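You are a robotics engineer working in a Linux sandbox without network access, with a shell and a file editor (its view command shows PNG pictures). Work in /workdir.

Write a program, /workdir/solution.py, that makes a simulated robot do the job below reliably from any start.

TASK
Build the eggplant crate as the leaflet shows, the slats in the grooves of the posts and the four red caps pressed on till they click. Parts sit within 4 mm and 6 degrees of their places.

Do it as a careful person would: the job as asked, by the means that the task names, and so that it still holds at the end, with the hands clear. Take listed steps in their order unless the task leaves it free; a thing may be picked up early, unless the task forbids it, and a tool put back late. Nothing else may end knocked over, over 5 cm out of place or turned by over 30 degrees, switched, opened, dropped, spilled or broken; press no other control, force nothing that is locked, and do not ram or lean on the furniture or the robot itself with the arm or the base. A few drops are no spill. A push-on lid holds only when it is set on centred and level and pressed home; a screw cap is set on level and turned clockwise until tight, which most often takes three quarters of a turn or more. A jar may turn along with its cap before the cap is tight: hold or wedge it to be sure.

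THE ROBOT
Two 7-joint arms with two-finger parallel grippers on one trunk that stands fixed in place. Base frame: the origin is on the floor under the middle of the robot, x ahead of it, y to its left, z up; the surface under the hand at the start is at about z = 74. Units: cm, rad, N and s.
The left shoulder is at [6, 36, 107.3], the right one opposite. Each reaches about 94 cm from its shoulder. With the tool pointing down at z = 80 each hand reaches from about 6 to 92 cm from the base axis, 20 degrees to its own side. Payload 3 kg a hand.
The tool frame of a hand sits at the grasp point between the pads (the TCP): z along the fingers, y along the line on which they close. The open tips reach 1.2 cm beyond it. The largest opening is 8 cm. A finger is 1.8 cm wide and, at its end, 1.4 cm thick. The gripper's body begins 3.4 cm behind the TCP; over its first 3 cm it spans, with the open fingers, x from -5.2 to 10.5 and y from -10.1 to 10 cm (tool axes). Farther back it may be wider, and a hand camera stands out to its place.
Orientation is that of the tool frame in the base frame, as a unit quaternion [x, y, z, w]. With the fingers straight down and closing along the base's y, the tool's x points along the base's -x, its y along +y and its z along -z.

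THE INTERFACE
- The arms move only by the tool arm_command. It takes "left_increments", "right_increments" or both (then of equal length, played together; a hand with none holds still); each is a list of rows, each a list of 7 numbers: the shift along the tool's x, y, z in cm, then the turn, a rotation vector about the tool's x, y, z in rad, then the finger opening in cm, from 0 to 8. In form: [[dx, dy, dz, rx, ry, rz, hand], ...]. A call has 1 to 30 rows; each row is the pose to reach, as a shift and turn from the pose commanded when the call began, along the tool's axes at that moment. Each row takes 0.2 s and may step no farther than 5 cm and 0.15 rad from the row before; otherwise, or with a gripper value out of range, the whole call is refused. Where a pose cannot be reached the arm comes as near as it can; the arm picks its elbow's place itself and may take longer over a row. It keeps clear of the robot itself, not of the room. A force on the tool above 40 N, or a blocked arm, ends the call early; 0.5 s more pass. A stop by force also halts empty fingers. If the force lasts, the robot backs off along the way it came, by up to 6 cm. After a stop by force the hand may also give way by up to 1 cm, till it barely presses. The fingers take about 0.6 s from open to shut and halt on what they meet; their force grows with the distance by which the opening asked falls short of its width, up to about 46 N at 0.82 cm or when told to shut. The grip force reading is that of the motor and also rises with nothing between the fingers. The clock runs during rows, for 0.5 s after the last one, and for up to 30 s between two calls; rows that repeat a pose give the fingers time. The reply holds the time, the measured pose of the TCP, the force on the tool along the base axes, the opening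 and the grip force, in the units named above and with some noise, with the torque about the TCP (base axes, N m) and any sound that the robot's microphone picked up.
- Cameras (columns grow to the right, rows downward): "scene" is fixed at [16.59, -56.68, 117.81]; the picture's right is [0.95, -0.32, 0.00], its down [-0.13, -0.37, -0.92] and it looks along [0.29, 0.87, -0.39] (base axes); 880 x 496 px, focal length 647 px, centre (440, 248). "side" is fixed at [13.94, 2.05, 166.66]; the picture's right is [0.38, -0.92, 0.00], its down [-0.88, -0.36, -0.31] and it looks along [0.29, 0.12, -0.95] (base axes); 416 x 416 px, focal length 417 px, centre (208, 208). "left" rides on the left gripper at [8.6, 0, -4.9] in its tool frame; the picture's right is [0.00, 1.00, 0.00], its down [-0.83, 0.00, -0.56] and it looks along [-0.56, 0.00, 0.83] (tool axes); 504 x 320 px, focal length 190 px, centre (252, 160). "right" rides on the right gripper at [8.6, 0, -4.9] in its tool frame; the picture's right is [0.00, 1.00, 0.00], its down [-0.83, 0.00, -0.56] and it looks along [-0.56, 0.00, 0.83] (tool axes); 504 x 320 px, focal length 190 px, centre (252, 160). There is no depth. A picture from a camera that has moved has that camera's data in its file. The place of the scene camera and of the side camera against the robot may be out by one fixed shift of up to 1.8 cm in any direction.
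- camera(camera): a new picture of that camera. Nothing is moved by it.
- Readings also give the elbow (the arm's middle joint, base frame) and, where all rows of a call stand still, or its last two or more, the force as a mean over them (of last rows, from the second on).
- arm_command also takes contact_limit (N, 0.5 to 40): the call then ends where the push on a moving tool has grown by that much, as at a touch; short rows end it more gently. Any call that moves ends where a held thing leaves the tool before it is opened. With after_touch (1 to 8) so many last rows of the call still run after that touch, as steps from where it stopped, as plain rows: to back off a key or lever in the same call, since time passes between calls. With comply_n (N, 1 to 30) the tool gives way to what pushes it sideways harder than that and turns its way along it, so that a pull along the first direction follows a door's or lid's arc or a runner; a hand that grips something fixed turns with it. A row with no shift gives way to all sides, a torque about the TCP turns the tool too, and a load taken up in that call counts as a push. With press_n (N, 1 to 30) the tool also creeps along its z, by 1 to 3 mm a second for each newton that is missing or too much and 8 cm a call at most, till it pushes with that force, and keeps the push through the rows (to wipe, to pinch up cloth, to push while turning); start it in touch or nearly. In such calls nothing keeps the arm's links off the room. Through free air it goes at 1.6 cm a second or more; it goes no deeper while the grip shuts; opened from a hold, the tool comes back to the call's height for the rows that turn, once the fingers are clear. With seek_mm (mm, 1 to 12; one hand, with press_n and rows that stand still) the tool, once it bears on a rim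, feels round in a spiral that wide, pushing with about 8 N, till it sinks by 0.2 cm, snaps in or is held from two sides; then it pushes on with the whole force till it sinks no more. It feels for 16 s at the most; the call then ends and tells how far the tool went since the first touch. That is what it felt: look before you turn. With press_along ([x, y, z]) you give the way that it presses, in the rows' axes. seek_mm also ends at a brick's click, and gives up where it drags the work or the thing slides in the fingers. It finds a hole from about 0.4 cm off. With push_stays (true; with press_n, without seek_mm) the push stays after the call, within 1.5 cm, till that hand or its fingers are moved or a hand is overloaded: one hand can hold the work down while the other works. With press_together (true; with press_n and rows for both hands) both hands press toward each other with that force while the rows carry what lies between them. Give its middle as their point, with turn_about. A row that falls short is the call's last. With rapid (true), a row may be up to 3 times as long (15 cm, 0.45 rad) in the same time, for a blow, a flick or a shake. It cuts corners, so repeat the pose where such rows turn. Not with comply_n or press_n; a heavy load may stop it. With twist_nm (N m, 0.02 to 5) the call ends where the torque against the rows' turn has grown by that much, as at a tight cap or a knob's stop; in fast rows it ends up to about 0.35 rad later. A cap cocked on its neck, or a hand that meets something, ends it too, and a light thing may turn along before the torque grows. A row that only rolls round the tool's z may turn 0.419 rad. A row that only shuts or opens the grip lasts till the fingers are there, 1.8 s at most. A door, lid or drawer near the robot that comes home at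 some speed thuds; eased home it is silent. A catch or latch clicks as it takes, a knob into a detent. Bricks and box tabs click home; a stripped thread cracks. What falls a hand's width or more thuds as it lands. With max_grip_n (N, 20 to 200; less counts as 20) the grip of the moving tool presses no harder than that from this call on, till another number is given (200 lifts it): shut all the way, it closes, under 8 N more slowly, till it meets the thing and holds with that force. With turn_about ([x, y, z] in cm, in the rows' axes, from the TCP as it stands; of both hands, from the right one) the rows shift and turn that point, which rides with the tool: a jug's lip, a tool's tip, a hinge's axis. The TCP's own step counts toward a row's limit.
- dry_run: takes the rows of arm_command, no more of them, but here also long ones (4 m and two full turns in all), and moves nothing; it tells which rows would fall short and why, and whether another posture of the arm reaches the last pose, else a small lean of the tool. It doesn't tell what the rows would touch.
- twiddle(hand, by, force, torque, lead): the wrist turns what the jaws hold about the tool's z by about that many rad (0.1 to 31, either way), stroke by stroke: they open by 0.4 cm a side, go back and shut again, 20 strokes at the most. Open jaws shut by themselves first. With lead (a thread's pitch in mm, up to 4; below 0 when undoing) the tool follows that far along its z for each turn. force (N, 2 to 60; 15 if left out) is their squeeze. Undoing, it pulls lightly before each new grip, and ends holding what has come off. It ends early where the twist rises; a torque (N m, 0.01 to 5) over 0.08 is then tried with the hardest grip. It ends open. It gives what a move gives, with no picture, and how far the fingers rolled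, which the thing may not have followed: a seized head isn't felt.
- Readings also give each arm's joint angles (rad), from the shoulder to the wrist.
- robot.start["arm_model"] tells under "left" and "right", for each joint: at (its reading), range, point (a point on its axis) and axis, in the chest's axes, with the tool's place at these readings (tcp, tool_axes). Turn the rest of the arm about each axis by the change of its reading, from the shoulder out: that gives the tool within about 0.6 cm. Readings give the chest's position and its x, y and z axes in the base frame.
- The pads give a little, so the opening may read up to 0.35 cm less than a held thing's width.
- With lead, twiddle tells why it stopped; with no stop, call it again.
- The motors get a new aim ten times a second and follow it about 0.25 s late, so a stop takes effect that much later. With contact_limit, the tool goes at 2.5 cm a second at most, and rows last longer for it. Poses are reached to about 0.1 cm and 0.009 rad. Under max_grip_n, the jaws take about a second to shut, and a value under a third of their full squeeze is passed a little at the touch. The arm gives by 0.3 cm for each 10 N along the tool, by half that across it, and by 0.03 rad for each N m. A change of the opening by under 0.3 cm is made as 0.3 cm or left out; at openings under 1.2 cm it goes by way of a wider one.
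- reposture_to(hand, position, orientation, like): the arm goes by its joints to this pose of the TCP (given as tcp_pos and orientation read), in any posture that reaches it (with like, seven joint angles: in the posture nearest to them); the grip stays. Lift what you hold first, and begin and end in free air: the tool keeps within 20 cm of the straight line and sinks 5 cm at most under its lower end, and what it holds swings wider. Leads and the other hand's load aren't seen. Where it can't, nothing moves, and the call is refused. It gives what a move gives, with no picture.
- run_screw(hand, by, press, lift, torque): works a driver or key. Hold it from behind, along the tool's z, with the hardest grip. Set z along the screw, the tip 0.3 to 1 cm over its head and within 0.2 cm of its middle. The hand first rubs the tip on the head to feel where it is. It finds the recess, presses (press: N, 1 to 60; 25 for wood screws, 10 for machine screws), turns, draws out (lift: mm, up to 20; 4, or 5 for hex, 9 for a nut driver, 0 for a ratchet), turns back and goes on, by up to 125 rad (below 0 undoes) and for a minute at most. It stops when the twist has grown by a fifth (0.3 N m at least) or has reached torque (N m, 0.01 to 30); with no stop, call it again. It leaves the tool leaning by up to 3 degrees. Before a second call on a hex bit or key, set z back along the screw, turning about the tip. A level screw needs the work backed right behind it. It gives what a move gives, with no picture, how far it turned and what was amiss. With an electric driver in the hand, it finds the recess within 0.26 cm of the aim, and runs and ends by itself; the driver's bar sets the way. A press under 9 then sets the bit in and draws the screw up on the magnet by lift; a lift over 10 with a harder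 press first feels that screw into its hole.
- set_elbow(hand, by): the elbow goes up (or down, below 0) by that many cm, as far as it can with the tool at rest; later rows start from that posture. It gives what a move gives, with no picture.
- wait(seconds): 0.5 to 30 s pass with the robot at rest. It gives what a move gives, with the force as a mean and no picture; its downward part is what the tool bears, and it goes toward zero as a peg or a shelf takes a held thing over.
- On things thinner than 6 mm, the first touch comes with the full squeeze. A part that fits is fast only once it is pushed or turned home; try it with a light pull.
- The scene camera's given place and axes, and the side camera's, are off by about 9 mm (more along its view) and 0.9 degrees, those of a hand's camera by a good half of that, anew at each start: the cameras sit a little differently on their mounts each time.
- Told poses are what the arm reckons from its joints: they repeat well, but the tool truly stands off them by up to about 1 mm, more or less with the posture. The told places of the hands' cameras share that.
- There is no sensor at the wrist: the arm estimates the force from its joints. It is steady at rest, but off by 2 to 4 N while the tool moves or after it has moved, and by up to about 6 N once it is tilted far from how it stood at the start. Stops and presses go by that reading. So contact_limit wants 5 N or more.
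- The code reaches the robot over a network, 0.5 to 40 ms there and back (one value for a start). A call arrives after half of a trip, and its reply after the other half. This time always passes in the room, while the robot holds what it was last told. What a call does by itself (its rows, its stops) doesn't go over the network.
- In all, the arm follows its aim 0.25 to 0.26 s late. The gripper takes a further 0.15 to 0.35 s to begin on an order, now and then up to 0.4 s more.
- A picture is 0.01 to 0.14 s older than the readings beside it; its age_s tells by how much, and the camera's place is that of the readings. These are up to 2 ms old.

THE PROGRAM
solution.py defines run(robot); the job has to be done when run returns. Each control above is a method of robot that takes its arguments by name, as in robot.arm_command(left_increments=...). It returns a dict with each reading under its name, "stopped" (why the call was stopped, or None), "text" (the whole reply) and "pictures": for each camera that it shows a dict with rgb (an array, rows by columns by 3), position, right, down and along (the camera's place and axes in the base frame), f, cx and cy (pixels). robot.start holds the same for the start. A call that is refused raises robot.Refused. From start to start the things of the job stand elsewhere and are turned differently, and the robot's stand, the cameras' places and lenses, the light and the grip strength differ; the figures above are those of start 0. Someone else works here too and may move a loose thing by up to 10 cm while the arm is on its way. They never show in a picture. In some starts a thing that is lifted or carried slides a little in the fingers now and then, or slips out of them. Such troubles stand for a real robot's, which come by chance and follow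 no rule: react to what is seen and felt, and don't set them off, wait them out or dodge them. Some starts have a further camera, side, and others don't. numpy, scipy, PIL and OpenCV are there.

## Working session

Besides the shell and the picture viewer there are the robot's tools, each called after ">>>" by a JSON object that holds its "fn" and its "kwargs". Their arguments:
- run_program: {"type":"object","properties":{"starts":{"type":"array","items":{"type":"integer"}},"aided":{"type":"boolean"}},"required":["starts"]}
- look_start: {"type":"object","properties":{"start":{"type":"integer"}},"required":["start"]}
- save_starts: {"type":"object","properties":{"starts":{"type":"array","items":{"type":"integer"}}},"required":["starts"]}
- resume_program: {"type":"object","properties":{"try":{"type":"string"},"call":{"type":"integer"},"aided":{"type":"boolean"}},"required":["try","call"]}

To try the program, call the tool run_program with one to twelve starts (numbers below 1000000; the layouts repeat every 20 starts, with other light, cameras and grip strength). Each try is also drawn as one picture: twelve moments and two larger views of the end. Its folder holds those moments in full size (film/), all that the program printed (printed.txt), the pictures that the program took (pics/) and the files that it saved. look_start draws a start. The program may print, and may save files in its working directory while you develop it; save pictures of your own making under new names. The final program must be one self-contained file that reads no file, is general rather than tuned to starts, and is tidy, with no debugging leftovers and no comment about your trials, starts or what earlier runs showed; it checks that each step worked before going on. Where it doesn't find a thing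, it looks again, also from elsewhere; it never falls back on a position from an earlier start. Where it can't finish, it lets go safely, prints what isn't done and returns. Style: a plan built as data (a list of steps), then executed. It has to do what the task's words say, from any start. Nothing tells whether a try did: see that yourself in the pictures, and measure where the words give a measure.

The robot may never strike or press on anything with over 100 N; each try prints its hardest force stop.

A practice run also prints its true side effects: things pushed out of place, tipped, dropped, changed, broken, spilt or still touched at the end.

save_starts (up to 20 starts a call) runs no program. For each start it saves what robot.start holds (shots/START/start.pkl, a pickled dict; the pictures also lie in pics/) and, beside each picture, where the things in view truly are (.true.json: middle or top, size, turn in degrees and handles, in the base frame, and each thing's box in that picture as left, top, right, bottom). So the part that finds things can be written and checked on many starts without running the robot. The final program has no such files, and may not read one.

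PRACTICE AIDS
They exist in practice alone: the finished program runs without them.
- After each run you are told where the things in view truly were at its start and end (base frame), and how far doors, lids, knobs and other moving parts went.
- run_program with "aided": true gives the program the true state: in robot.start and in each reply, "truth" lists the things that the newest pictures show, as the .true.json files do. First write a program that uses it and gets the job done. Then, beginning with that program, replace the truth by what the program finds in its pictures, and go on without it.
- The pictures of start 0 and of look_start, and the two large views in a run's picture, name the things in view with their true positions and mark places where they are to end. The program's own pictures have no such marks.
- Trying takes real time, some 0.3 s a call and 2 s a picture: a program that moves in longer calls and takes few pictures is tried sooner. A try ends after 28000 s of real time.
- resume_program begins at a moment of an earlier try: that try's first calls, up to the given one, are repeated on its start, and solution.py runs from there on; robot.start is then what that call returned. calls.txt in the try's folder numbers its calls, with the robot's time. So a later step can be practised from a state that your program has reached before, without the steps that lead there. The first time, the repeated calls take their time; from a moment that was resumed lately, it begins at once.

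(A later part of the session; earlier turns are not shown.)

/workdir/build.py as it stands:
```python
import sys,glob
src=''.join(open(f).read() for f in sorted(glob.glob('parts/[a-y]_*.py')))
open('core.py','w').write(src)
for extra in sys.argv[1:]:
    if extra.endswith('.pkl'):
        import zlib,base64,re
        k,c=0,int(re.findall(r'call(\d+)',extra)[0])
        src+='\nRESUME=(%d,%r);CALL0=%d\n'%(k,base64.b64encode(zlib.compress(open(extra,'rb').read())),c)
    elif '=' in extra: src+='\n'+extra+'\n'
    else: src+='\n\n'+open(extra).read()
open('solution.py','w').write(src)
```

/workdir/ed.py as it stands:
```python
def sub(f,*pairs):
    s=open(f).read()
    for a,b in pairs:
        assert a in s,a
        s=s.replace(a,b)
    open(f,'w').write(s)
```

```bash
cd /workdir && cat parts/f_plan.py; sed -n 1,270p parts/g_job.py
```

```text
# ------------------------------------------------------------------ grips

def tightness(relief, points):
    """0 with room all round the points, more as it gets tight, infinite without room."""
    gap = relief.wall_gap(points)
    for cost, margin in ((0, 0.875), (1, 0.5), (3, 0.25)):
        if gap > margin and relief.rise(points, margin) < -0.2:
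            return cost
    return np.inf


def strain(arm, pose, *heights):
    """What speaks against the arm's going to the pose and to these heights over it."""
    lean = 180 - lean_of(pose)
    ease = min(arm.ease(raised(pose, height)) for height in (0, *heights)) if lean < 92 else 0
    return 3 * (1 - ease) + 0.08 * max(lean - 35, 0) if ease > 0.1 else np.inf


class Grip:
    """A way to take a thing. tool: the tool's pose in its frame; nudge: how the shutting fingers turn it first.

    A grip that isn't firm leaves the thing at some angle in the fingers. A shallow one needs the tips right down on what it lies on."""

    def __init__(self, tool, nudge, width, opening, cost, firm=True, shallow=False):
        self.tool, self.approach, self.width, self.opening = tool, nudge @ tool, width, round(opening, 1)
        self.cost, self.firm, self.shallow = cost, firm, shallow


def grips_from_above(width, opening, top, bite, along=(0,), across=(0,), yaws=(0, 180), pitches=range(-30, 31, 5), nudges=()):
    """Grips whose tips go as far as bite under the top. A nudge is (axis, degrees, extra opening)."""
    grips = []
    for x, y, yaw, pitch, (axis, angle, extra) in itertools.product(along, across, yaws, pitches, [('x', 0, 0), *nudges]):
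        tips = 1.2 * np.cos(np.radians(pitch)) + 0.9 * abs(np.sin(np.radians(pitch)))
        cost = 0.25 * np.hypot(x, y) + 0.04 * abs(pitch - 5) + 4 * extra
        grips.append(Grip(tool_pose(x, y, top - bite + tips, yaw, pitch), turn(axis, angle), width, opening + extra, cost))
    return sorted(grips, key=lambda grip: grip.cost)


LEANS = [('x', 5, 0.3), ('x', -5, 0.3)]

# The grips for things that stand as they should.
GRIPS = {
    'post': grips_from_above(2.4, 4.0, POST_HEIGHT, 2.6, yaws=QUARTERS),
    'long slat': grips_from_above(0.7, 1.9, SLAT_HEIGHT - 0.5, 1.8, (0, -2, 2, -4, 4, -6, 6), nudges=LEANS),
    'short slat': grips_from_above(0.7, 1.9, SLAT_HEIGHT - 0.5, 1.8, (0, -1, 1, -2, 2, -2.5, 2.5, -3, 3), nudges=LEANS),
    'divider': grips_from_above(0.7, 2.4, DIVIDER_HEIGHT, 2.0, (0, -2, 2)),
    'cap': grips_from_above(3.1, 4.6, CAP_HEIGHT, 1.3, yaws=QUARTERS, nudges=[('z', 8, 0.3), ('z', -8, 0.3)]),
    'long rack': grips_from_above(1.0, 3.0, 2.07, 1.0, (-8.1, 8.1), (0, -3.4, 3.4), (90, 270), range(-20, 21, 10)),
    'short rack': grips_from_above(1.0, 3.0, 2.07, 1.0, (-4.8, 4.8), (-1.7, 1.7, -5.1, 5.1), (90, 270), range(-20, 21, 10)),
}


class Pinch:
    """Two opposite faces of a part, round a point between them. The fingers set them square if they are off by less than give."""

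    def __init__(self, kind, axis, width, point, give=-1):
        self.axis, self.width, self.point, self.give = np.eye(3)[axis], width, np.array(point, float), give
        grid = np.mgrid[-2.45:2.5:0.1, -2.45:2.5:0.1].reshape(2, -1).T @ np.delete(np.eye(3), axis, 0) + point
        self.faces = [face[SHAPES[kind].depth(face) > 0] for face in (grid + side * (width / 2 - 0.1) * self.axis for side in SIGNS)]

    def area(self, tool):
        """How much of the faces, in square cm, the pads of a tool at this pose would cover."""
        seen = [apply(inv(tool), face) for face in self.faces]
        return 0.01 * min(((abs(face[:, 0]) < 0.9) & (abs(face[:, 2] - 0.3) < 0.9)).sum() for face in seen)


def slat_pinches(kind, length):
    places = np.linspace(1.1 - length / 2, length / 2 - 1.1, int(length / 1.6))
    return [Pinch(kind, 1, 0.7, (x, 0, SLAT_HEIGHT / 2), 22) for x in places] + \
           [Pinch(kind, 2, 3.4 if abs(x) < length / 2 - 2.4 else SLAT_HEIGHT, (x, 0, SLAT_HEIGHT / 2)) for x in places]


PINCHES = {
    'post': [Pinch('post', axis, 2.4, (0, 0, z), 9) for axis in (0, 1) for z in (1.0, 3.0, 5.0, 7.0, 8.6)],
    'long slat': slat_pinches('long slat', LONG),
    'short slat': slat_pinches('short slat', SHORT),
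    'divider': [Pinch('divider', 1, 0.7, (x, 0, z), 22) for x in (-4.4, -2, 0, 2, 4.4) for z in (1.2, 4.1, 7.0)],
    'cap': [Pinch('cap', axis, 3.1, (0, 0, z), 9) for axis in (0, 1) for z in (0.2, 0.8, 1.45)] + [Pinch('cap', 2, CAP_HEIGHT, (0, 0, 0.78))],
}


def loose_grips(part, relief):
    """The grips that there is room for on a part that lies any way up. The relief includes the part."""
    grips, skews = [], (0, -8, 8, -25, 25, 45) if part.kind == 'cap' else (0, -8, 8)
    for pinch, side in itertools.product(PINCHES[part.kind], SIGNS):
        point, axis = apply(part.pose, pinch.point), part.pose[:3, :3] @ pinch.axis * side
        slope, yaw = np.degrees(np.arcsin(axis[2])), np.degrees(np.arctan2(-axis[0], axis[1]))
        rolls = {round(slope - np.clip(slope, -less, less)) for less in (0, 8, 20, 50)}
        for roll, skew, pitch in itertools.product([roll for roll in rolls if abs(roll) < 35], skews, range(-60, 61, 10)):
            axes = turn('z', yaw + skew) @ turn('x', roll) @ turn('y', pitch) @ frame(DOWN)
            off = np.degrees(np.arccos(min(axes[:3, 1] @ axis, 1)))
            way = unit(UP - axes[2, 1] * axes[:3, 1])
            for extra in (1.3, 2.2, 3.2)[:1 + int(off > 5) + int(off > 15)] if off < 52 else ():
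                opening = round(pinch.width + extra, 1)
                rise = max(relief.rise(apply(shift(*point) @ axes, hand_skin(opening)), 0.25) + 0.22, 0)
                approach = inv(part.pose) @ shift(*(point + way * rise / way[2])) @ axes
                area = pinch.area(approach) if rise < 3.5 else 0
                if area > 0.25:
                    firm, middle = off <= pinch.give and area > 0.8, shift(*pinch.point)
                    nudge = middle @ twist(np.r_[0, 0, 0, np.cross(pinch.axis * side, approach[:3, 1]) * firm]) @ inv(middle)
                    cost = 0.2 * np.linalg.norm(point - part.middle) + 0.03 * abs(pitch) + 0.08 * (off + abs(roll)) + 3 * max(1.8 - area, 0)
                    grips.append(Grip(inv(nudge) @ approach, nudge, pinch.width, opening, cost, firm, rise > 0 and area < 1.2))
                    break
    return sorted(grips, key=lambda grip: grip.cost)


# ------------------------------------------------------------------ places for parts

class Seat:
    """The place of a part on a base: the floor, a rack or, with None, the table. entry: how far over it the part first meets that."""

    def __init__(self, name, kind, pose, entry, base='floor', posts=(), may_fall=0.0, turns=None, cost=0.0):
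        self.name, self.kind, self.pose, self.entry, self.base = name, kind, pose, entry, base
        self.posts, self.may_fall, self.turns, self.cost = posts, may_fall, turns or ALIKE[kind], cost

    def release(self, relief, tool, opening):
        """What speaks against letting go with the tool at this pose, and how much higher it must stay for want of room."""
        best = (np.inf, 0.0)
        for height in np.arange(0, self.may_fall + 0.01, 0.4):
            if 2 * height < best[0]:
                best = min(best, (tightness(relief, apply(raised(tool, height), hand_skin(round(opening, 1)))) + 2 * height, height))
        return best


VICE = frame(np.array([(0, 0, 1), (1, 0, 0), (0, 1, 0)]).T, (47, 2, 99))


class Vice(Seat):
    """The right hand, held level and rolled by some degrees, as a place for a slat: it takes the slat's end, to turn it on edge."""

    def __init__(self, kind, roll):
        self.tool, corners = VICE @ turn('z', roll), SHAPES[kind].corners
        pose = self.tool @ turn('y', -90) @ shift(corners[:, 0].max() - 1.0, 0, -corners[:, 2].max() / 2)
        super().__init__('right hand', kind, pose, 0, None, cost=3)
        self.hand = cKDTree(apply(self.tool, hand_skin(2.6)))

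    def release(self, relief, tool, opening):
        gap = self.hand.query(apply(tool, hand_skin(round(opening, 1))[::3]), distance_upper_bound=3)[0].min()
        return (max(3 - gap, 0) + 0.06 * (180 - lean_of(tool)) if gap > 0.9 else np.inf), 0.0


def rack_seats(kind):
    rack = next(name for name, held in RACKS.items() if kind in dict(held))
    entry, turns = (TENON, turns_of(kind, range(0, 360, 30))) if kind == 'post' else (1.3, None)
    return [Seat('rack', kind, place, entry, rack, turns=turns, cost=2) for _, place in RACKS[rack]]


def table_seats(kind, spot):
    """Ways to lay a part down at a spot on the table, the more costly the farther it then is from standing as it should."""
    shape, seats = SHAPES[kind], []
    lies = {'post': [(90, 15)], 'cap': [(0, 0), (90, 10), (180, 20)]}.get(kind, [(0, 10), (90, 25)])
    for (tilt, cost), yaw in itertools.product(lies, range(0, 360, 30)):
        pose = turn('z', yaw) @ turn('y' if kind in ('post', 'cap') else 'x', tilt) @ shift(*-shape.middle)
        pose = shift(*spot, TABLE - apply(pose, shape.corners)[:, 2].min()) @ pose
        seats.append(Seat('table', kind, pose, 0.5, None, may_fall=0.8, turns=turns_of(kind, QUARTERS) if kind == 'post' else None, cost=cost))
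    return seats


def post_seat(a, b):
    yaw = {(-1, -1): 0, (1, -1): 90, (1, 1): 180, (-1, 1): -90}[a, b]
    return Seat(('post', a, b), 'post', upright(a * CORNER[0], b * CORNER[1], DECK, yaw), TENON)


def slat_seat(length, side, ring):
    kind, z = length + ' slat', ring * SLAT_HEIGHT
    pose = upright(0, side * CORNER[1], DECK + z) if length == 'long' else upright(side * CORNER[0], 0, DECK + z, 90)
    posts = [('post', end, side) if length == 'long' else ('post', side, end) for end in SIGNS]
    return Seat((kind, side, ring), kind, pose, POST_HEIGHT - z, posts=posts, may_fall=4.0 if ring == 0 else 0.0)


def cap_seat(a, b):
    pose = shift(a * CORNER[0], b * CORNER[1], DECK + POST_HEIGHT - CAP_DEPTH)
    return Seat(('cap', a, b), 'cap', pose, CAP_DEPTH, posts=[('post', a, b)])


# ------------------------------------------------------------------ the plan

CORNERS = list(itertools.product(SIGNS, SIGNS))

PLAN = [
    ('survey',),
    *(('fit_part', post_seat(*corner)) for corner in CORNERS),
    *(('fit_part', slat_seat(length, side, ring)) for ring in (0, 1) for length in ('long', 'short') for side in SIGNS),
    ('fit_part', Seat(('divider',), 'divider', upright(0, 0, DECK, 90), POST_HEIGHT)),
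    ('restore_racks',),
    *(('fit_part', cap_seat(*corner)) for corner in CORNERS),
    ('clear_hands',),
]

SEATS = [step[1] for step in PLAN if step[0] == 'fit_part']


# ------------------------------------------------------------------ knowing what is where

IN_RACK = (0.2, 0.2, 0.02, 0.02, 0.01, 0.05)
IN_SOCKET = (0.06, 0.06, 0.01, 0.005, 0.005, 0.04)
IN_HAND = (0.5, 0.05, 0.5, 0.005, 0.1, 0.01)
IN_HAND_ROUGHLY = (0.5, 0.2, 0.5, 0.2, 0.1, 0.1)
ON_TABLE = (1.0, 1.0, 0.02, 0.005, 0.005, 0.2)
LOOSE = (0.5, 0.5, 0.5, 0.15, 0.15, 0.15)
FREE = (0.3, 0.3, 0.3, 0.05, 0.05, 0.05)
STILL = (0.1, 0.1, 0.1, 0.01, 0.01, 0.01)

PARKED = tool_pose(42, -42, 106, 50, -10)
HIGH_UP = [tool_pose(44, 18, 110, 0, 20), tool_pose(60, 18, 110, 0, 15)]
ALL_ROUND = ((0, 10), (65, 20), (-60, 5), (-120, 10), (-180, 25))


class Scene:
    """The two arms, and what they have seen."""

    def __init__(self, robot):
        self.left, self.right = Arm(robot, 'left'), Arm(robot, 'right')
        self.left.other, self.right.other = self.right, self.left
        self.fixtures = {}          # floor, racks and leaflet by kind
        self.parts = []
        self.base = {}              # part -> the floor or rack that it stands in
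        self.seated = {}            # seat's name -> part
        self.wall = np.array([0, 1.0, 52.0])
        self.level = TABLE          # the height that the hands keep above, higher while parts may lie anywhere
        self.surveyed = False

    def things(self, without=()):
        return [thing for thing in [*self.fixtures.values(), *self.parts] if thing not in without]

    def relief(self, *without):
        vice = [self.right.hand] if self.right.load else []
        return Relief(self.things((*without, self.left.load)) + vice, self.wall, self.level)

    def with_contents(self, thing):
        return [thing] + [part for part in self.parts if self.base.get(part) is thing]

    def missing(self):
        return [kind for kind, (count, _) in KIT.items() for _ in range(count - sum(part.kind == kind for part in self.parts))]

    def in_crate(self, part):
        return (abs(apply(inv(self.fixtures['floor'].pose) @ part.pose, part.shape.points)[:, :2]) < (10.7, 7.4)).all(1).any()

    def astray(self, part):
        """Whether a part is anywhere but in a rack, in its seat or, if it is a cap, upright beside the crate."""
        return part not in self.base and (part.kind != 'cap' or lean_of(part.pose) > 10 or self.in_crate(part))

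    def seat_pose(self, seat):
        """Where the seat is now: slats and caps go by the posts as these truly stand."""
        pose = self.fixtures[seat.base].pose @ seat.pose if seat.base else seat.pose
        posts = [self.seated[name].pose for name in seat.posts if name in self.seated]
        if len(posts) == 1 and seat.kind == 'cap':
            return posts[0] @ shift(z=POST_HEIGHT - CAP_DEPTH)
        if len(posts) == 2:
            a, b = (apply(inv(pose) @ post, (0, 0, POST_HEIGHT)) for post in posts)
            return pose @ upright(*(a + b)[:2] / 2, 0, np.degrees(np.arctan((b - a)[1] / (b - a)[0])))
        return pose

    def sits_in(self, part, seat):
        middle = shift(*part.shape.middle)
        gaps = [apart(self.seat_pose(seat) @ twirl @ middle, part.pose @ middle) for twirl in seat.turns]
        return part.kind == seat.kind and any(distance < 0.35 and angle < 5.5 for distance, angle in gaps)

    # ---- looking

    def view_of(self, arm, point, distance, yaw, pitch):
        """A picture of the point from about this far and this way round, or None if the hand can't get there."""
        relief, axes = self.relief(), tool_pose(0, 0, 0, yaw, pitch)
        goal = shift(*(point - apply(axes @ MOUNT, (0, 0, distance)))) @ axes
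        hand, inward = arm.outline(8), unit(np.array([50, 20 * arm.sign]) - goal[:2, 3])
        for way in range(0, 15, 2):
            pose = shift(*way * inward) @ goal
            pose = raised(pose, max(relief.rise(apply(pose, hand), 2.5) + 2.5, 0))
            route = arm.ease(pose) > 0.2 and relief.wall_gap(apply(pose, hand)) > 2.5 and arm.route(pose, relief, 8)
            if route:
                arm.follow(route, 8)
                return arm.look()
        return None

    def views_of(self, arm, point, distance, angles=ALL_ROUND):
        return [view for view in [self.view_of(arm, point, distance, yaw, pitch) for yaw, pitch in angles] if view]

    def watch(self):
        """Brings the right hand's camera to where it sees the left hand's load from the side."""
        arm, relief, load = self.right, self.relief(), self.left.load
        options = []
        for yaw, distance in itertools.product(range(0, 111, 10), (22, 25, 28, 31, 35)):
            axes = tool_pose(0, 0, 0, yaw, -35)
            pose = shift(*(load.middle - 1.5 * UP - apply(axes @ MOUNT, (0, 0, distance)))) @ axes
            options.append((distance / (abs(axes[:3, 0] @ self.left.pose[:3, 1]) + 0.3) + 0.05 * abs(yaw - 70), pose))
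        for _, pose in sorted(options, key=lambda option: option[0]):
            roomy = arm.ease(pose) > 0.2 and relief.rise(apply(pose, arm.outline(8)), 1.5) < -2
            if roomy and arm.gap_to_other([raised(pose, height) for height in (0, 5, 10)], 8) > 3:
                route = arm.route(pose, relief, 8)
                if route and arm.gap_to_other([raised(T, height) for T in route[2] for height in (0, 5)], 8) > 2.5:
                    with suppress(Trouble):
                        arm.follow(route, 8)
                    return

    def best_of(self, views, things, poses, play, reaches=(3, 2), far=0, pivot=None):
        """Fits things as one body, starting with the first at each of the poses; keeps the fit that the views bear out best."""
        pivot = shift(*things[0].shape.middle * (play in (LOOSE, FREE, STILL))) if pivot is None else pivot
        group, tried = Group(things, play, things[0].pose @ pivot), []
        for pose in poses:
            group.move_to(pose @ pivot)
            group.origin = group.pivot
            fit(views, [group], self.things(), reaches, far=far)
            share, length = support(views, things, self.things(), creases=True)
            tried.append(((share - 0.6) * length if share > 0.6 else share - 1, share, group.pivot))
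        _, share, pose = max(tried, key=lambda result: result[0])
        group.move_to(pose)
        return share

    def refine(self, views, part):
        """Measures a part in its rack; a post may face any of four ways."""
        turns = QUARTERS if part.kind == 'post' else (0,)
        return self.best_of(views, [part], [part.pose @ turn('z', angle) for angle in turns], IN_RACK)

    def track(self, views, fixture):
        things = self.with_contents(fixture)
        fit(views, [Group(things, STANDING)], self.things(), (4, 3, 2), far=8)
        if support(views, things, self.things())[0] < 0.5:
            raise Trouble(f'the {fixture.kind} is not where it was')

    def measure_load(self, own, side, firm):
        """Measures how the load sits in the fingers, from the hand's own view and from the side."""
        arm = self.left
        part, pivot, play = arm.load, inv(arm.hold), IN_HAND if firm else IN_HAND_ROUGHLY
        if self.best_of([own, side], [part], [part.pose], play, (3, 2), 0, pivot) < 0.8:
            slides = [own.tool @ turn(axis, angle) @ arm.hold for axis in ('y' if firm else 'xy') for angle in range(-32, 33, 8)]
            first = part.pose
            self.best_of([side], [part], slides, play, (3, 3, 2), 12, pivot)
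            self.best_of([own, side], [part], [first, part.pose], play, (3, 2), 0, pivot)
        arm.hold = inv(own.tool) @ part.pose

    # ---- the first look round

    def survey(self):
        if self.surveyed:
            return
        self.right.go(PARKED)
        self.right.trail, self.parts, self.base, views = [], [], {}, []
        for pose in HIGH_UP:
            self.left.go(pose, opening=8)
            views.append(self.left.look())
        self.find_fixtures(views)
        floor, lens = self.fixtures['floor'], self.left.lens
        views += self.views_of(self.left, floor.pose[:3, 3], 22, ((0, 0), (70, 25), (-90, 0), (-180, 25), (-135, 0), (-45, 30)))
        for kind in RACKS:
            views += self.views_of(self.left, self.fixtures[kind].pose[:3, 3], 24, [(-20, 15)])
        fit(views, [Group([floor], STANDING)], self.things(), (6, 5, 4, 3), lens, 20)
        fit(views + [view.of_pads() for view in views], [Group([floor], STANDING), Group([PADS], RIGID)], self.things(), (5, 4, 3, 2, 2), lens)
        for kind in RACKS:
            rack = self.fixtures[kind]
            self.best_of(views, self.with_contents(rack), [rack.pose], STANDING, (4, 4, 3, 2), 12)
        fit(views, [Group([self.fixtures['leaflet']], (2, 2, 0.05, 0.001, 0.02, 0.1))], self.things(), (8, 6, 4, 3))
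        for part in self.parts:
            self.refine(views, part)
        self.wall = Overhead(views).wall(self.fixtures['long rack'].pose[1, 3] + 5)
        self.find_caps(views)
        self.calibrate_right()
        self.surveyed = True

    def calibrate_right(self):
        rack = self.fixtures['short rack']
        self.left.travel(tool_pose(42, 34, 104), self.relief())
        views = self.views_of(self.right, rack.pose[:3, 3], 24, ((0, 0), (130, 20), (70, -20)))
        groups = [Group(self.with_contents(self.fixtures[kind]), RIGID) for kind in ('short rack', 'floor')]
        fit(views, groups, self.things(), (6, 5, 4, 3, 2, 2), self.right.lens, 14)
        self.right.retrace()

    def find_fixtures(self, views):
        overhead = Overhead(views)
        free = np.ones(overhead.grid.shape[:2], bool)
        for kind, look in LOOKS.items():
            allowed = free
            if kind == 'leaflet':
                way = overhead.grid - self.fixtures['floor'].pose[:2, 3]
                allowed = (way[..., 0] > 5) & (way[..., 0] < 35) & (abs(way[..., 1]) < 25)
            _, pose = overhead.search(look, allowed, 1)[0]
            self.fixtures[kind] = Thing(kind, pose)
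            free = free & (np.linalg.norm(overhead.grid - pose[:2, 3], axis=2) > 10)
            for held, place in RACKS.get(kind, []):
                self.parts.append(Thing(held, pose @ place))
                self.base[self.parts[-1]] = self.fixtures[kind]
        self.wall = overhead.wall(self.fixtures['long rack'].pose[1, 3] + 5)

    def find_caps(self, views):
        """Finds the caps that stand on the table or on the plate of the posts' rack by their colour."""
        leaflet = self.fixtures['leaflet']
        for view in views:
            _, _, stats, centres = cv2.connectedComponentsWithStats((colours(view)['red'] > 0.5).astype(np.uint8))
            for area, centre in zip(stats[1:, cv2.CC_STAT_AREA], centres[1:]):
                spot = view.on_level(centre, TABLE + 1.2)
                size = area * (apply(inv(view.pose), spot)[2] / view.focal) ** 2
                caps = [part for part in self.parts if part.kind == 'cap']
                if not 4 < size < 30 or view.covered(spot[None], [leaflet])[0] or any(np.linalg.norm(cap.middle - spot) < 2.6 for cap in caps):
                    continue
                cap = Thing('cap', np.eye(4))
                if self.best_of(views, [cap], [upright(*spot[:2], TABLE + 0.1, yaw) for yaw in (0, 30, 60)], LOOSE, (8, 6, 4, 3, 2)) > 0.55:
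                    self.settle(views, cap)
                    self.parts.append(cap)

    def settle(self, views, cap):
        """Sets a cap that stands nearly upright level on what is under it, unless the views speak against that."""
        if lean_of(cap.pose) < 12:
            leaning, share = cap.pose, support(views, [cap], self.things(), creases=True)[0]
            under = self.relief(cap).rise(np.array([[*cap.pose[:2, 3], 0]]), 0)
            if self.best_of(views, [cap], [upright(*cap.pose[:2, 3], under, yaw_of(cap.pose))], STANDING) < share - 0.06:
                cap.pose = leaning

    # ---- looking again after a mishap

    def take_stock(self):
        """Checks that all is still where it was, and finds again what isn't."""
        arm, spot = self.left, np.r_[self.left.pose[:2, 3], TABLE + 2]
        arm.go(raised(arm.aim, np.clip(104 - arm.aim[2, 3], 0, 6)), 1.5)
        if not self.right.load:
            self.right.retrace()
        self.level = TABLE + 14
        views = self.views_of(arm, spot, 26)
        for pose in HIGH_UP[:0 if self.right.load else 2]:
            arm.travel(pose, self.relief(), 8)
            views.append(arm.look())
        self.drop_absent(views)
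        for fixture in [None, *(self.fixtures[kind] for kind in ('floor', *RACKS))]:
            if self.missing():
                more = self.views_of(arm, fixture.middle, 28) if fixture else []
                self.search(more + views[-2:] if more else views)
        self.level = TABLE
        for part in [part for part in self.parts if part not in self.base and part is not self.right.load]:
            if self.astray(part):
                self.inspect(part)

    def drop_absent(self, views):
        """Measures floor and racks anew, and forgets the parts that aren't where they were."""
        for kind in ('floor', *RACKS):
            things = self.with_contents(self.fixtures[kind])
            if self.best_of(views, things, [things[0].pose], STANDING, (4, 3, 2), 8) < 0.6:
                poses = [shift(x, y) @ things[0].pose @ turn('z', yaw) for x in (0, -2, 2) for y in (0, -2, 2) for yaw in (0, -10, 10)]
                self.best_of(views, things, poses, STANDING, (4, 3, 2), 12)
        for part in [part for part in self.parts if part is not self.right.load]:
            before, middle = part.pose, shift(*part.shape.middle)
            share = self.best_of(views, [part], [before], FREE)
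            distance, angle = apart(before @ middle, part.pose @ middle)
            part.pose = before
            if share < 0.62 or distance > 0.35 or angle > 6:
                self.forget(part)

    def forget(self, part):
        self.parts.remove(part)
        self.base.pop(part, None)
        self.seated = {name: other for name, other in self.seated.items() if other is not part}

    def search(self, views):
        """Searches the views for the missing parts; if there are several, each once more with the others in their places."""
        wanted = [Thing(kind, np.eye(4)) for kind in self.missing()]
        for part in wanted * min(len(wanted), 2):
            poses = [part.pose] if part in self.parts else []
            self.parts = [other for other in self.parts if other is not part]
            poses += poses_along(edge_cloud(views, self.things(), KIT[part.kind][1]), part.kind, self.things())
            if poses and self.best_of(views, [part], poses, LOOSE, (4, 3, 2, 2)) > 0.55 and self.orient(views, part) > 0.68:
                self.parts.append(part)
                if part.kind == 'cap':
                    self.settle(views, part)
```

```bash
cd /workdir && sed -n 271,640p parts/g_job.py
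```

```text
    def orient(self, views, part):
        return self.best_of(views, [part], [part.pose @ twirl for twirl in MISTAKABLE[part.kind]], LOOSE, (3, 3, 2))

    def inspect(self, part):
        """Measures a stray part from near by; it may turn out to have fallen into a seat."""
        views = self.views_of(self.left, part.middle, 19)
        self.best_of(views, [part], [part.pose], LOOSE, (4, 3, 2), 6)
        if self.orient(views, part) < 0.62:
            self.forget(part)
            return
        for seat in SEATS:
            if part.kind != 'cap' and seat.name not in self.seated and self.sits_in(part, seat):
                self.base[part], self.seated[seat.name] = self.fixtures['floor'], part
                part.pose = min((self.seat_pose(seat) @ twirl for twirl in seat.turns), key=lambda pose: apart(pose, part.pose)[1])
                self.best_of(views, [part], [part.pose], IN_SOCKET)


# ------------------------------------------------------------------ the job

Choice = namedtuple('Choice', 'cost part grip seat twirl', defaults=(np.inf, None, None, None, None))


class Job(Scene):
    def __init__(self, robot):
        super().__init__(robot)
        self.homes = {}             # rack -> where it stood before the hand slid it
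        self.misses = []            # tool poses at which a grip has failed
        self.firm = True            # whether the left hand's load sits square in the fingers

    # ---- choosing

    def destination(self, part, grip, seats, relief, limit=np.inf):
        """The best of the seats for a part that is held in this way."""
        best, yaw = Choice(limit), coordinates(part.pose @ grip.tool)[3]
        for seat in [seat for seat in seats if seat.cost < limit and (grip.firm or not seat.base)]:
            pose = self.seat_pose(seat)
            for twirl in seat.turns:
                put = pose @ twirl @ grip.tool
                cost = seat.cost + strain(self.left, put, seat.entry + 2)
                if cost < best.cost:
                    cost += abs(wrap(coordinates(put)[3] - yaw)) / 180 + seat.release(relief, put, grip.width + 1.2)[0]
                if cost < best.cost:
                    best = Choice(cost, part, grip, seat, twirl)
        return best

    def choose(self, parts, seats, any_grip=False):
        """The best way to take one of the parts and bring it to one of the seats."""
        best = Choice()
        for part in parts:
            relief = self.relief(part)
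            burden = 10 * relief.buries(part)
            for grip in loose_grips(part, self.relief()) if any_grip else GRIPS[part.kind]:
                if burden + grip.cost >= best.cost:
                    break
                take = part.pose @ grip.approach
                cost = burden + grip.cost + tightness(relief, apply(take, hand_skin(grip.opening)))
                if cost < best.cost and part.shape.depth(apply(grip.tool, BODY_SKIN)).max() < -0.4:
                    cost += strain(self.left, take, 7, 14) + sum(5 * np.exp(-d - a / 15) for d, a in (apart(take, T) for T in self.misses))
                    choice = self.destination(part, grip, seats, relief, best.cost - cost) if cost < best.cost else Choice()
                    if choice.part:
                        best = choice._replace(cost=cost + choice.cost)
        return best

    def spare_seats(self, part):
        """Where a part can be put for the time being."""
        relief, seats = self.relief(part), []
        for seat in rack_seats(part.kind) if part.kind != 'cap' else ():
            points = apply(self.seat_pose(seat), part.shape.points)
            if self.relief(part, self.fixtures[seat.base]).rise(points, 0.5) < 0:
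                seats.append(seat)
        if part.kind in ('long slat', 'short slat', 'divider') and not self.right.load:
            seats += [Vice(part.kind, roll) for roll in (-90, -60, -120, -30)]
        for spot in relief.free_spots(part.shape.radius + 0.5):
            for seat in table_seats(part.kind, spot):
                if part.kind == 'post':
                    again = seat.pose @ tool_pose(0, 0, 8.0, 0, -45)
                    seat.cost += min(tightness(relief, apply(raised(again, 0.6), hand_skin(3.7))) + strain(self.left, again), 12)
                seats.append(seat)
        return seats

    def ways_round(self, start, goal):
        """Two short ways (lists of x, y) from pose to pose that lead round the crate rather than over it."""
        floor, ways = self.fixtures['floor'].pose, []
        corners = [apply(floor, (a * 15, b * 12, 0)) for a, b in CORNERS]
        for stops in itertools.chain(*(itertools.permutations(corners, count) for count in range(3))):
            ends = apply(inv(floor), [start[:3, 3], *stops, goal[:3, 3]])[:, :2]
            over = [(abs(np.linspace(a, b, 30))[:, None] < np.add(CORNER, [[-1], [2]])).all(2).sum(1).mean() for a, b in zip(ends, ends[1:])]
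            ways.append((np.linalg.norm(np.diff(ends, axis=0), axis=1) @ (1 + 2 * np.array(over)), [stop[:2] for stop in stops]))
        return [stops for _, stops in sorted(ways, key=lambda way: way[0])[:2]]

    # ---- taking and setting parts

    def grasp(self, thing, grip):
        """Looks at the thing from just over it and shuts the fingers on it. Gives its pose in the tool frame."""
        arm = self.left
        if not self.right.load:
            self.right.retrace()
        self.misses.append(thing.pose @ grip.approach)
        arm.travel(raised(thing.pose @ grip.approach, 5), self.relief(), grip.opening, onward=5)
        views, before = [arm.look()], thing.pose
        if thing.kind in RACKS:
            self.track(views, thing)
        elif thing in self.base:
            self.track(views, self.base[thing])
            self.refine(views, thing)
        elif self.astray(thing):
            self.best_of(views, [thing], [before], STILL)
        else:
            self.best_of(views, [thing], [before], ON_TABLE, (4, 4, 3, 2), 12)
        if support(views, [thing], self.things())[0] < 0.55:
            thing.pose = before
            raise Trouble(f'the {thing.kind} is not where it was')
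        goal = arm.true_to(thing.pose @ grip.approach)
        above, lowest = raised(goal, 3), raised(goal, -0.5 * grip.shallow)
        if not arm.move(line(arm.aim, above, 1.0) + [above] + line(above, lowest, 0.5), contact_limit=8):
            if not grip.shallow or arm.pose[2, 3] > goal[2, 3] + 0.15:
                raise Trouble(f'the fingers met something beside the {thing.kind}')
            arm.go(raised(arm.aim, 0.06))
        error = untwist(inv(arm.pose) @ thing.pose @ grip.approach)
        arm.grip(0)
        if arm.width < 0.45 or (grip.firm and abs(arm.width - grip.width) > 0.35):
            arm.grip(grip.opening)
            raise Trouble(f'the fingers missed the {thing.kind}')
        self.misses.pop()
        return twist(error * (1, 0, 1, 0, 1, 0)) @ inv(grip.tool)

    def take(self, part, grip):
        arm = self.left
        arm.hold = self.grasp(part, grip)
        arm.load, self.firm = part, grip.firm
        self.base.pop(part, None)
        self.seated = {name: other for name, other in self.seated.items() if other is not part}
        if self.right.load:
            self.right.load = None
            self.right.grip(2.6)
            self.right.go(VICE @ shift(z=-12), 2.0)
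            self.right.trail = [PARKED]
            self.right.retrace()
        arm.go(raised(arm.aim, 2.5), 0.6)

    def let_go(self):
        arm = self.left
        arm.load = None
        arm.grip(min(round(arm.width, 1) + 1.2, 8))
        arm.go(raised(arm.aim, 6), 1.5)

    def lower_into(self, seat, twirl):
        """Lowers the load into its seat. False if it stuck on the way."""
        arm, base = self.left, self.fixtures[seat.base or 'floor']

        def put():
            return self.seat_pose(seat) @ twirl @ inv(arm.hold)

        ways = self.ways_round(arm.aim, put()) if seat.kind != 'post' else ()
        arm.travel(raised(put(), seat.entry + 1.2), self.relief(), ways=ways, onward=seat.entry + 1.2 - seat.may_fall)
        if not self.right.trail:
            self.watch()
        own, side = arm.look(), self.right.look()
        if seat.base:
            self.track([own], base)
            fit([side], [Group(self.with_contents(base), RIGID)], self.things(), (3, 2), self.right.lens)
            fit([own, side], [Group([self.seated[name]], IN_SOCKET) for name in seat.posts], self.things(), (2, 2))
        self.measure_load(own, side, self.firm)
        _, height = seat.release(self.relief(), put(), arm.width + 1.2)
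        arm.go(arm.true_to(raised(put(), max(seat.entry, height) + 0.3)), 0.5)
        goal = arm.true_to(raised(put(), height))
        over, within = raised(goal, max(seat.entry - height, 0) + 0.25), raised(goal, max(seat.entry - height - 0.6, 0))
        arm.move(line(arm.aim, over) + line(over, within, 0.15) + line(within, goal, 0.5), contact_limit=7)
        if not seat.base or arm.pose[2, 3] - goal[2, 3] < (0.55 if seat.kind == 'cap' else 0.4):
            return True
        arm.go(raised(over, 1), 0.5)
        return False

    def press_home(self):
        """Presses the held cap down till it clicks."""
        arm = self.left
        if not arm.heard:
            arm.move([arm.aim] * 10, press_n=30, press_along=list(map(float, -arm.aim[2, :3])))
        return bool(arm.heard)

    def set_in(self, seat, twirl):
        """Puts the load in the seat, and checks that it stays there."""
        arm, part = self.left, self.left.load
        if not any(self.lower_into(seat, twirl) for _ in range(3)):
            raise Trouble(f'the {seat.kind} does not go in')
        if seat.kind == 'cap' and seat.base and not self.press_home():
            raise Trouble('the cap did not click')
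        self.let_go()
        part.pose = self.seat_pose(seat) @ twirl
        if not seat.base:
            self.take_stock()
            return
        views, base = [arm.look(), self.right.look()], self.fixtures[seat.base]
        self.track(views, base)
        if self.best_of(views, [part], [self.seat_pose(seat) @ twirl], FREE) < 0.6 or (seat in SEATS and not self.sits_in(part, seat)):
            raise Trouble(f'the {seat.kind} does not sit right')
        self.base[part] = base
        if seat in SEATS:
            self.seated[seat.name] = part
        else:
            twirl = twirl if part.kind == 'post' else np.eye(4)
        self.best_of(views, [part], [self.seat_pose(seat) @ twirl], IN_SOCKET if seat in SEATS else IN_RACK)

    def hand_over(self, seat, twirl):
        """Gives the load to the right hand, which turns it on edge."""
        left, right, part = self.left, self.right, self.left.load
        right.retrace()
        left.travel(seat.pose @ twirl @ inv(left.hold), self.relief(), ways=self.ways_round(left.aim, seat.pose))
        right.go(seat.tool @ shift(z=-12))
        self.measure_load(left.look(), right.look(), self.firm)
        left.go(left.true_to(seat.pose @ twirl @ inv(left.hold)), 1.0)
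        right.go(seat.tool @ shift(z=-4), 2.0, opening=2.6)
        if not right.go(right.true_to(seat.tool), 0.5, contact_limit=8):
            raise Trouble(f'the right hand met the {part.kind}')
        right.grip(0)
        if abs(right.width - 0.7) > 0.3:
            right.grip(2.6)
            raise Trouble(f'the right hand missed the {part.kind}')
        right.load, right.hold = part, inv(seat.tool) @ seat.pose @ twirl
        self.let_go()
        right.go(VICE)

    def bring(self, choice):
        if not self.left.load:
            self.take(choice.part, choice.grip)
        (self.hand_over if isinstance(choice.seat, Vice) else self.set_in)(choice.seat, choice.twirl)

    # ---- making room

    def slide(self, thing, goals):
        """Slides a rack over the table, or the divider along its slot, to the first of the goals for which the hand has room."""
        arm = self.left
        here, there = self.relief(*[thing][thing.kind in RACKS:]), self.relief(*self.with_contents(thing))

        def cost(grip, pose, relief):
            return tightness(relief, apply(pose @ grip.tool, hand_skin(grip.opening))) + strain(arm, pose @ grip.tool, 10)

        grips = [(grip.cost + cost(grip, thing.pose, here), grip) for grip in GRIPS[thing.kind]]
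        grips = [(first, grip) for first, grip in grips if first < np.inf]
        for goal in goals if grips else ():
            total, grip = min(((first + cost(grip, goal, there), grip) for first, grip in grips), key=lambda option: option[0])
            if total < np.inf:
                start, step = thing.pose, inv(thing.pose) @ goal
                hold = self.grasp(thing, grip)
                if thing.kind in RACKS:
                    self.homes.setdefault(thing, start)
                arm.go(arm.true_to(thing.pose @ step @ inv(hold)), 0.4, contact_limit=15)
                Group(self.with_contents(thing), RIGID).move_to(arm.pose @ hold)
                self.let_go()
                self.track([arm.look()], self.base.get(thing, thing))
                return True
        return False

    def shift_divider(self, parts, seat, limit):
        """Slides the divider half out of its slot, for it stands in the hand's way to the short slats."""
        rack = self.fixtures['short rack']
        for divider in [part for part in self.with_contents(rack) if part.kind == 'divider' and seat.kind == 'short slat']:
            start, relief, options = divider.pose, self.relief(rack, divider), []
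            for x in (-4.6, 4.6):
                divider.pose = start @ shift(*(inv(start) @ rack.pose @ (x, 0, 0, 1))[:1])
                if relief.rise(apply(divider.pose, divider.shape.points), 0.5) < 0:
                    costs = [self.choose([part], [seat]).cost for part in parts]
                    options += [(np.minimum(costs, 20).sum(), divider.pose)] * int(min(costs) < limit - 1)
            divider.pose = start
            return self.slide(divider, [goal for _, goal in sorted(options, key=lambda option: option[0])])
        return False

    def shift_rack(self, rack, kind):
        """Slides the rack a little, to where the hand has room to take the parts of this kind."""
        arm, things = self.left, self.with_contents(rack)
        relief, foot, options = self.relief(*things), rack.shape.points + 0.2 * UP, []
        for x, y, yaw in itertools.product(range(-6, 7, 2), range(-7, 8), (0, -10, 10, -20, 20)):
            way = [shift(k * x, k * y) @ rack.pose @ turn('z', k * yaw) for k in (0.5, 1)]
            if all(relief.rise(apply(T, foot), 0.5) < 0 < relief.wall_gap(apply(T, foot)) - 0.5 for T in way):
                options.append((np.hypot(x, y) + 0.12 * abs(yaw), way[-1]))

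        def within_reach(goal):
            def roomy(tool):
                return tightness(relief, apply(tool, hand_skin(1.9))) == 0 and arm.ease(tool) > 0.2
            places = [goal @ inv(rack.pose) @ part.pose for part in things if part.kind == kind]
            return sum(any(roomy(place @ grip.tool) for grip in GRIPS[kind] if grip.cost < 0.6) for place in places)

        goals, now = [goal for _, goal in sorted(options, key=lambda option: option[0])], within_reach(rack.pose)
        counts = sorted({sum(part.kind == kind for part in things), now + 1}, reverse=True)
        return self.slide(rack, (goal for count in counts if count > now for goal in goals if within_reach(goal) >= count))

    def tidy(self, seat):
        """Takes a stray part to the seat, back to its rack, or a step nearer to that. False if none can be taken."""
        for part in sorted(filter(self.astray, self.parts), key=lambda part: -part.middle[2]):
            choice = self.choose([part], [seat] * (part.kind == seat.kind) + self.spare_seats(part), any_grip=True)
            if choice.part:
                self.bring(choice)
                return True
        return False

    # ---- the steps

    def fit_part(self, seat):
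        for _ in range(10):
            if seat.name in self.seated:
                return
            if self.tidy(seat):
                continue
            parts = [part for part in self.parts if part.kind == seat.kind and part not in self.seated.values() and not self.astray(part)]
            choice = self.choose(parts, [seat])
            if choice.cost > 7 and parts and seat.kind.endswith('slat'):
                if self.shift_divider(parts, seat, choice.cost) or self.shift_rack(self.base[parts[0]], seat.kind):
                    continue
            if not choice.part and parts:
                choice = self.choose(parts[:1], [seat] + self.spare_seats(parts[0]), any_grip=True)
            if not choice.part:
                break
            self.bring(choice)
        if seat.name not in self.seated:
            raise Trouble(f'no {seat.kind} can be brought to its place')

    def restore_racks(self):
        for rack, home in self.homes.items():
            distance, angle = apart(rack.pose, home)
            if distance > 2.5 or angle > 15:
                self.slide(rack, [home])

    def clear_hands(self):
        self.right.retrace()
        self.left.travel(tool_pose(42, 25, 106), self.relief(), 8)

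    def recover(self):
        """After a mishap: puts down what the left hand still holds, and looks at everything again."""
        arm, part = self.left, self.left.load
        if part:
            arm.go(raised(arm.aim, 3), 1.0)
            self.right.retrace()
            grip = Grip(inv(arm.hold), np.eye(4), arm.width, arm.width + 1.2, 0, self.firm)
            seats = [seat for seat in self.spare_seats(part) if not (self.firm and isinstance(seat, Vice))]
            choice = self.destination(part, grip, seats, self.relief())
            if not choice.part:
                raise Trouble(f'there is no place to put the {part.kind}')
            self.bring(choice)
        if self.surveyed:
            self.take_stock()


def run(robot):
    job = Job(robot)
    for mishaps in range(MAX_MISHAPS):
        try:
            if mishaps:
                job.recover()
            for name, *arguments in PLAN:
                getattr(job, name)(*arguments)
            return
        except Trouble as trouble:
            print('Mishap:', trouble)


MAX_MISHAPS = 8
```

```bash
cd /workdir && python - <<'E'
from ed import sub
sub('parts/f_plan.py',("np.degrees(np.arcsin(axis[2]))","np.degrees(np.arcsin(axis[2].clip(-1, 1)))"))
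E
python build.py hooks.py && python -c "import solution" && cat sm.py lg.py dev.py | head -120; cat smoke.py | head -60
```

```text
"""sm.py RUN [starts,..|all] [n lines] [width]: notable log lines"""
import sys,glob,re
run=sys.argv[1];st=sys.argv[2] if len(sys.argv)>2 else 'all';n=int(sys.argv[3]) if len(sys.argv)>3 else 10;w=int(sys.argv[4]) if len(sys.argv)>4 else 170
ds=sorted(glob.glob('runs/%s_*'%run),key=lambda d:int(re.findall(r'\d+',d)[-1]))
def short(l):
    l=re.sub(r' err \[[^]]*\]','',l.strip()).replace(', ',',')
    l=re.sub(r'; the commanded pose.*','',l);l=re.sub(r"\{'contact_limit': (\d+)\} stopped in row \d+ \(\w+ hand\): the force on the tool changed.*",r'CL\1',l)
    return l.replace('stopped in row','row').replace("'",'').replace('Trouble in ','')[:w]
for d in ds:
    if st!='all' and re.findall(r'start(\d+)',d)[0] not in st.split(','): continue
    L=open(d+'/log.txt').read().split('Traceback')[0].splitlines();s=p=None;out=[]
    for l in L:
        if l.startswith('=='): s=l
        elif re.search(r'!!|OFF|stopped|thud|out of reach|NOTE',l) and not re.search(r"contact_limit': 7\} stopped",l):
            if s!=p: out.append(short(s));p=s
            out.append('  '+short(l))
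    print('##',d,'last:',short(s));print('\n'.join(out[:n]))
"""lg.py RUN START from to [width] [pattern]: log lines between two call numbers"""
import sys,glob,re
d=glob.glob('runs/%s_start%s'%tuple(sys.argv[1:3]))+glob.glob('runs/%s_start%s_*'%tuple(sys.argv[1:3]));a,b=map(int,sys.argv[3:5]);w=int(sys.argv[5]) if len(sys.argv)>5 else 170
k=0;c=0
for l in open(d[0]+'/log.txt').read().split('Traceback')[0].splitlines():
    m=re.search(r'#(\d+)',l);k=int(m.group(1)) if m else k
    if a<=k<=b and c<70 and (len(sys.argv)<7 or re.search(sys.argv[6],l)):
        l=re.sub(r' err \[[^]]*\]','',l.strip()).replace(', ',',');l=re.sub(r'; the commanded pose.*','',l)
        l=re.sub(r"\{'contact_limit': (\d+)\} stopped in row \d+ \(\w+ hand\): the force on the tool changed.*",r'STOP\1',l);l=re.sub(r"\{'contact_limit': (\d+)\}",r'',l)
        print(l.replace("'",'')[:w]);c+=1
from core import *
import pickle,glob,time
def overlay(view, things, zoom=3, crop=None, scenery=None):
    im = cv2.resize(view.rgb, None, fx=zoom, fy=zoom, interpolation=cv2.INTER_CUBIC).clip(0, 255).astype(np.uint8)
    for t in things:
        e=Edges(view,t,scenery or things)
        for p, oo in zip(e.pixels, e.outline):
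            u = ((p + 0.5) * zoom - 0.5) * 16
            cv2.circle(im, (int(u[0]), int(u[1])), 10, (255, 0, 255) if oo else (0, 255, 255), -1, cv2.LINE_AA, 4)
    if crop is not None:
        x0,y0,x1,y1=[int(c*zoom) for c in crop]; im=im[max(y0,0):y1,max(x0,0):x1]
    return im
def save(im,name='v/a.png'): cv2.imwrite(name, np.clip(im,0,255).astype(np.uint8)[..., ::-1])
def tile(ims,cols):
    h=max(i.shape[0] for i in ims);w=max(i.shape[1] for i in ims)
    ims=[np.pad(i,((0,h-i.shape[0]),(0,w-i.shape[1]),(0,0))) for i in ims]
    ims+=[ims[0]*0]*(-len(ims)%cols)
    return np.vstack([np.hstack(ims[k:k+cols]) for k in range(0,len(ims),cols)])
def edge_report(views,things,scenery,minn=15,key=None):
    acc={}
    for v in views:
      for t in things:
        m=Edges(v,t,scenery).search(3)
        if len(m.index)<3: continue
        M=inv(v.pose)@t.pose;p=t.shape.points[m.index];q=apply(M,p);n=m.normals
        b=(v.focal/q[:,2:]*np.c_[n,-(n*q[:,:2]).sum(1)/q[:,2]])@M[:3,:3]
        for e in np.unique(t.shape.edge[m.index]):
            s=t.shape.edge[m.index]==e
            A=acc.setdefault((t.kind,e),[t.shape,[],[],[]]);A[1].append(b[s]);A[2].append(m.offset[s]);A[3].append(m.weight[s])
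    for (kind,e),(sh,b,r,w) in acc.items():
        b,r,w=np.vstack(b),np.concatenate(r),np.concatenate(w)
        if w.sum()<minn: continue
        x=np.zeros(3)
        for c in (2,1,0.6,0.6,0.6):
            ww=w/(1+((r-b@x)/c)**2)**2
            H=b.T@(b*ww[:,None]);x=np.linalg.solve(H+np.eye(3)*30,b.T@(ww*r))
        sd=np.sqrt(np.diag(np.linalg.inv(H+np.eye(3)*30)))
        P=sh.points[sh.edge==e];mid=P.mean(0);ax=np.argmax(abs(sh.tangents[sh.edge==e][0]))
        if key and not key(mid,ax,x): continue
        print(kind,' '.join('%s=%.2f%+.2f%s'%('xyz'[a],mid[a],x[a],'?' if sd[a]>0.03 else '') if a!=ax else '(%.1f)'%mid[a] for a in range(3)),'n',int(w.sum()))

import json
from PIL import Image
import os
class Run:
    def __init__(s,d):
        s.d=d=(glob.glob('runs/'+d)+glob.glob('runs/'+d+'*'))[0];s.start,s.tape=pickle.load(open(d+'/tape.pkl','rb'))
        s.snaps=pickle.load(open(d+'/snaps.pkl','rb')) if os.path.exists(d+'/snaps.pkl') else {}
        files=sorted((f for f in glob.glob(d+'/pics/*.png') if not os.path.basename(f).startswith('000_')),key=lambda f:int(os.path.basename(f).split('_')[0]))
        s.calls=[k+1 for k,t in enumerate(s.tape) if t[0]=='camera'];s.files=dict(zip(s.calls,files[-len(s.calls):]))
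    def view(s,k,lens=None):
        n=s.snaps.get(k,{});side=s.tape[k-1][1]['camera']
        p=dict(s.tape[k-1][2]['pictures'][side]);p['rgb']=np.array(Image.open(s.files[k]).convert('RGB'))
        if lens is None: lens=Lens();lens.error=n.get('lens',np.eye(4))
        v=View(p,lens,n.get('width',8),Thing('hand',n['other'][0],hand_shape(round(n['other'][1],1))) if 'other' in n else None);v.truth=s.tape[k-1][2].get('truth');v.things=[Thing(*t) for t in n.get('things',[])]
        v.load=v.things[n['load']] if n.get('load') is not None else None;v.hold=n.get('hold');v.k=k
        return v
def P(T):
    return '(%.2f %.2f %.2f|%.1f %.1f %.1f)'%(*T[:3,3],*Rotation.from_matrix(T[:3,:3]).as_euler('ZYX',degrees=True))
def D(T):
    d=untwist(T);return '[%.2f %.2f %.2f|%.1f %.1f %.1f]'%(*d[:3],*np.degrees(d[3:]))
class _Rob:
    def __init__(s,start): s.start=start
def state(run,step):
    import core
    f=glob.glob('runs/%s/state_%02d_*'%(run,step))[0]
    class U(pickle.Unpickler):
        def persistent_load(s,p): return getattr(core,p[1]) if p[0]=='c' else SHAPES[p[1]] if p[0]=='s' else None
    return U(open(f,'rb')).load()
from replay import *
m,j=replay(sys.argv[1],int(sys.argv[2]),'solution.py')
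```

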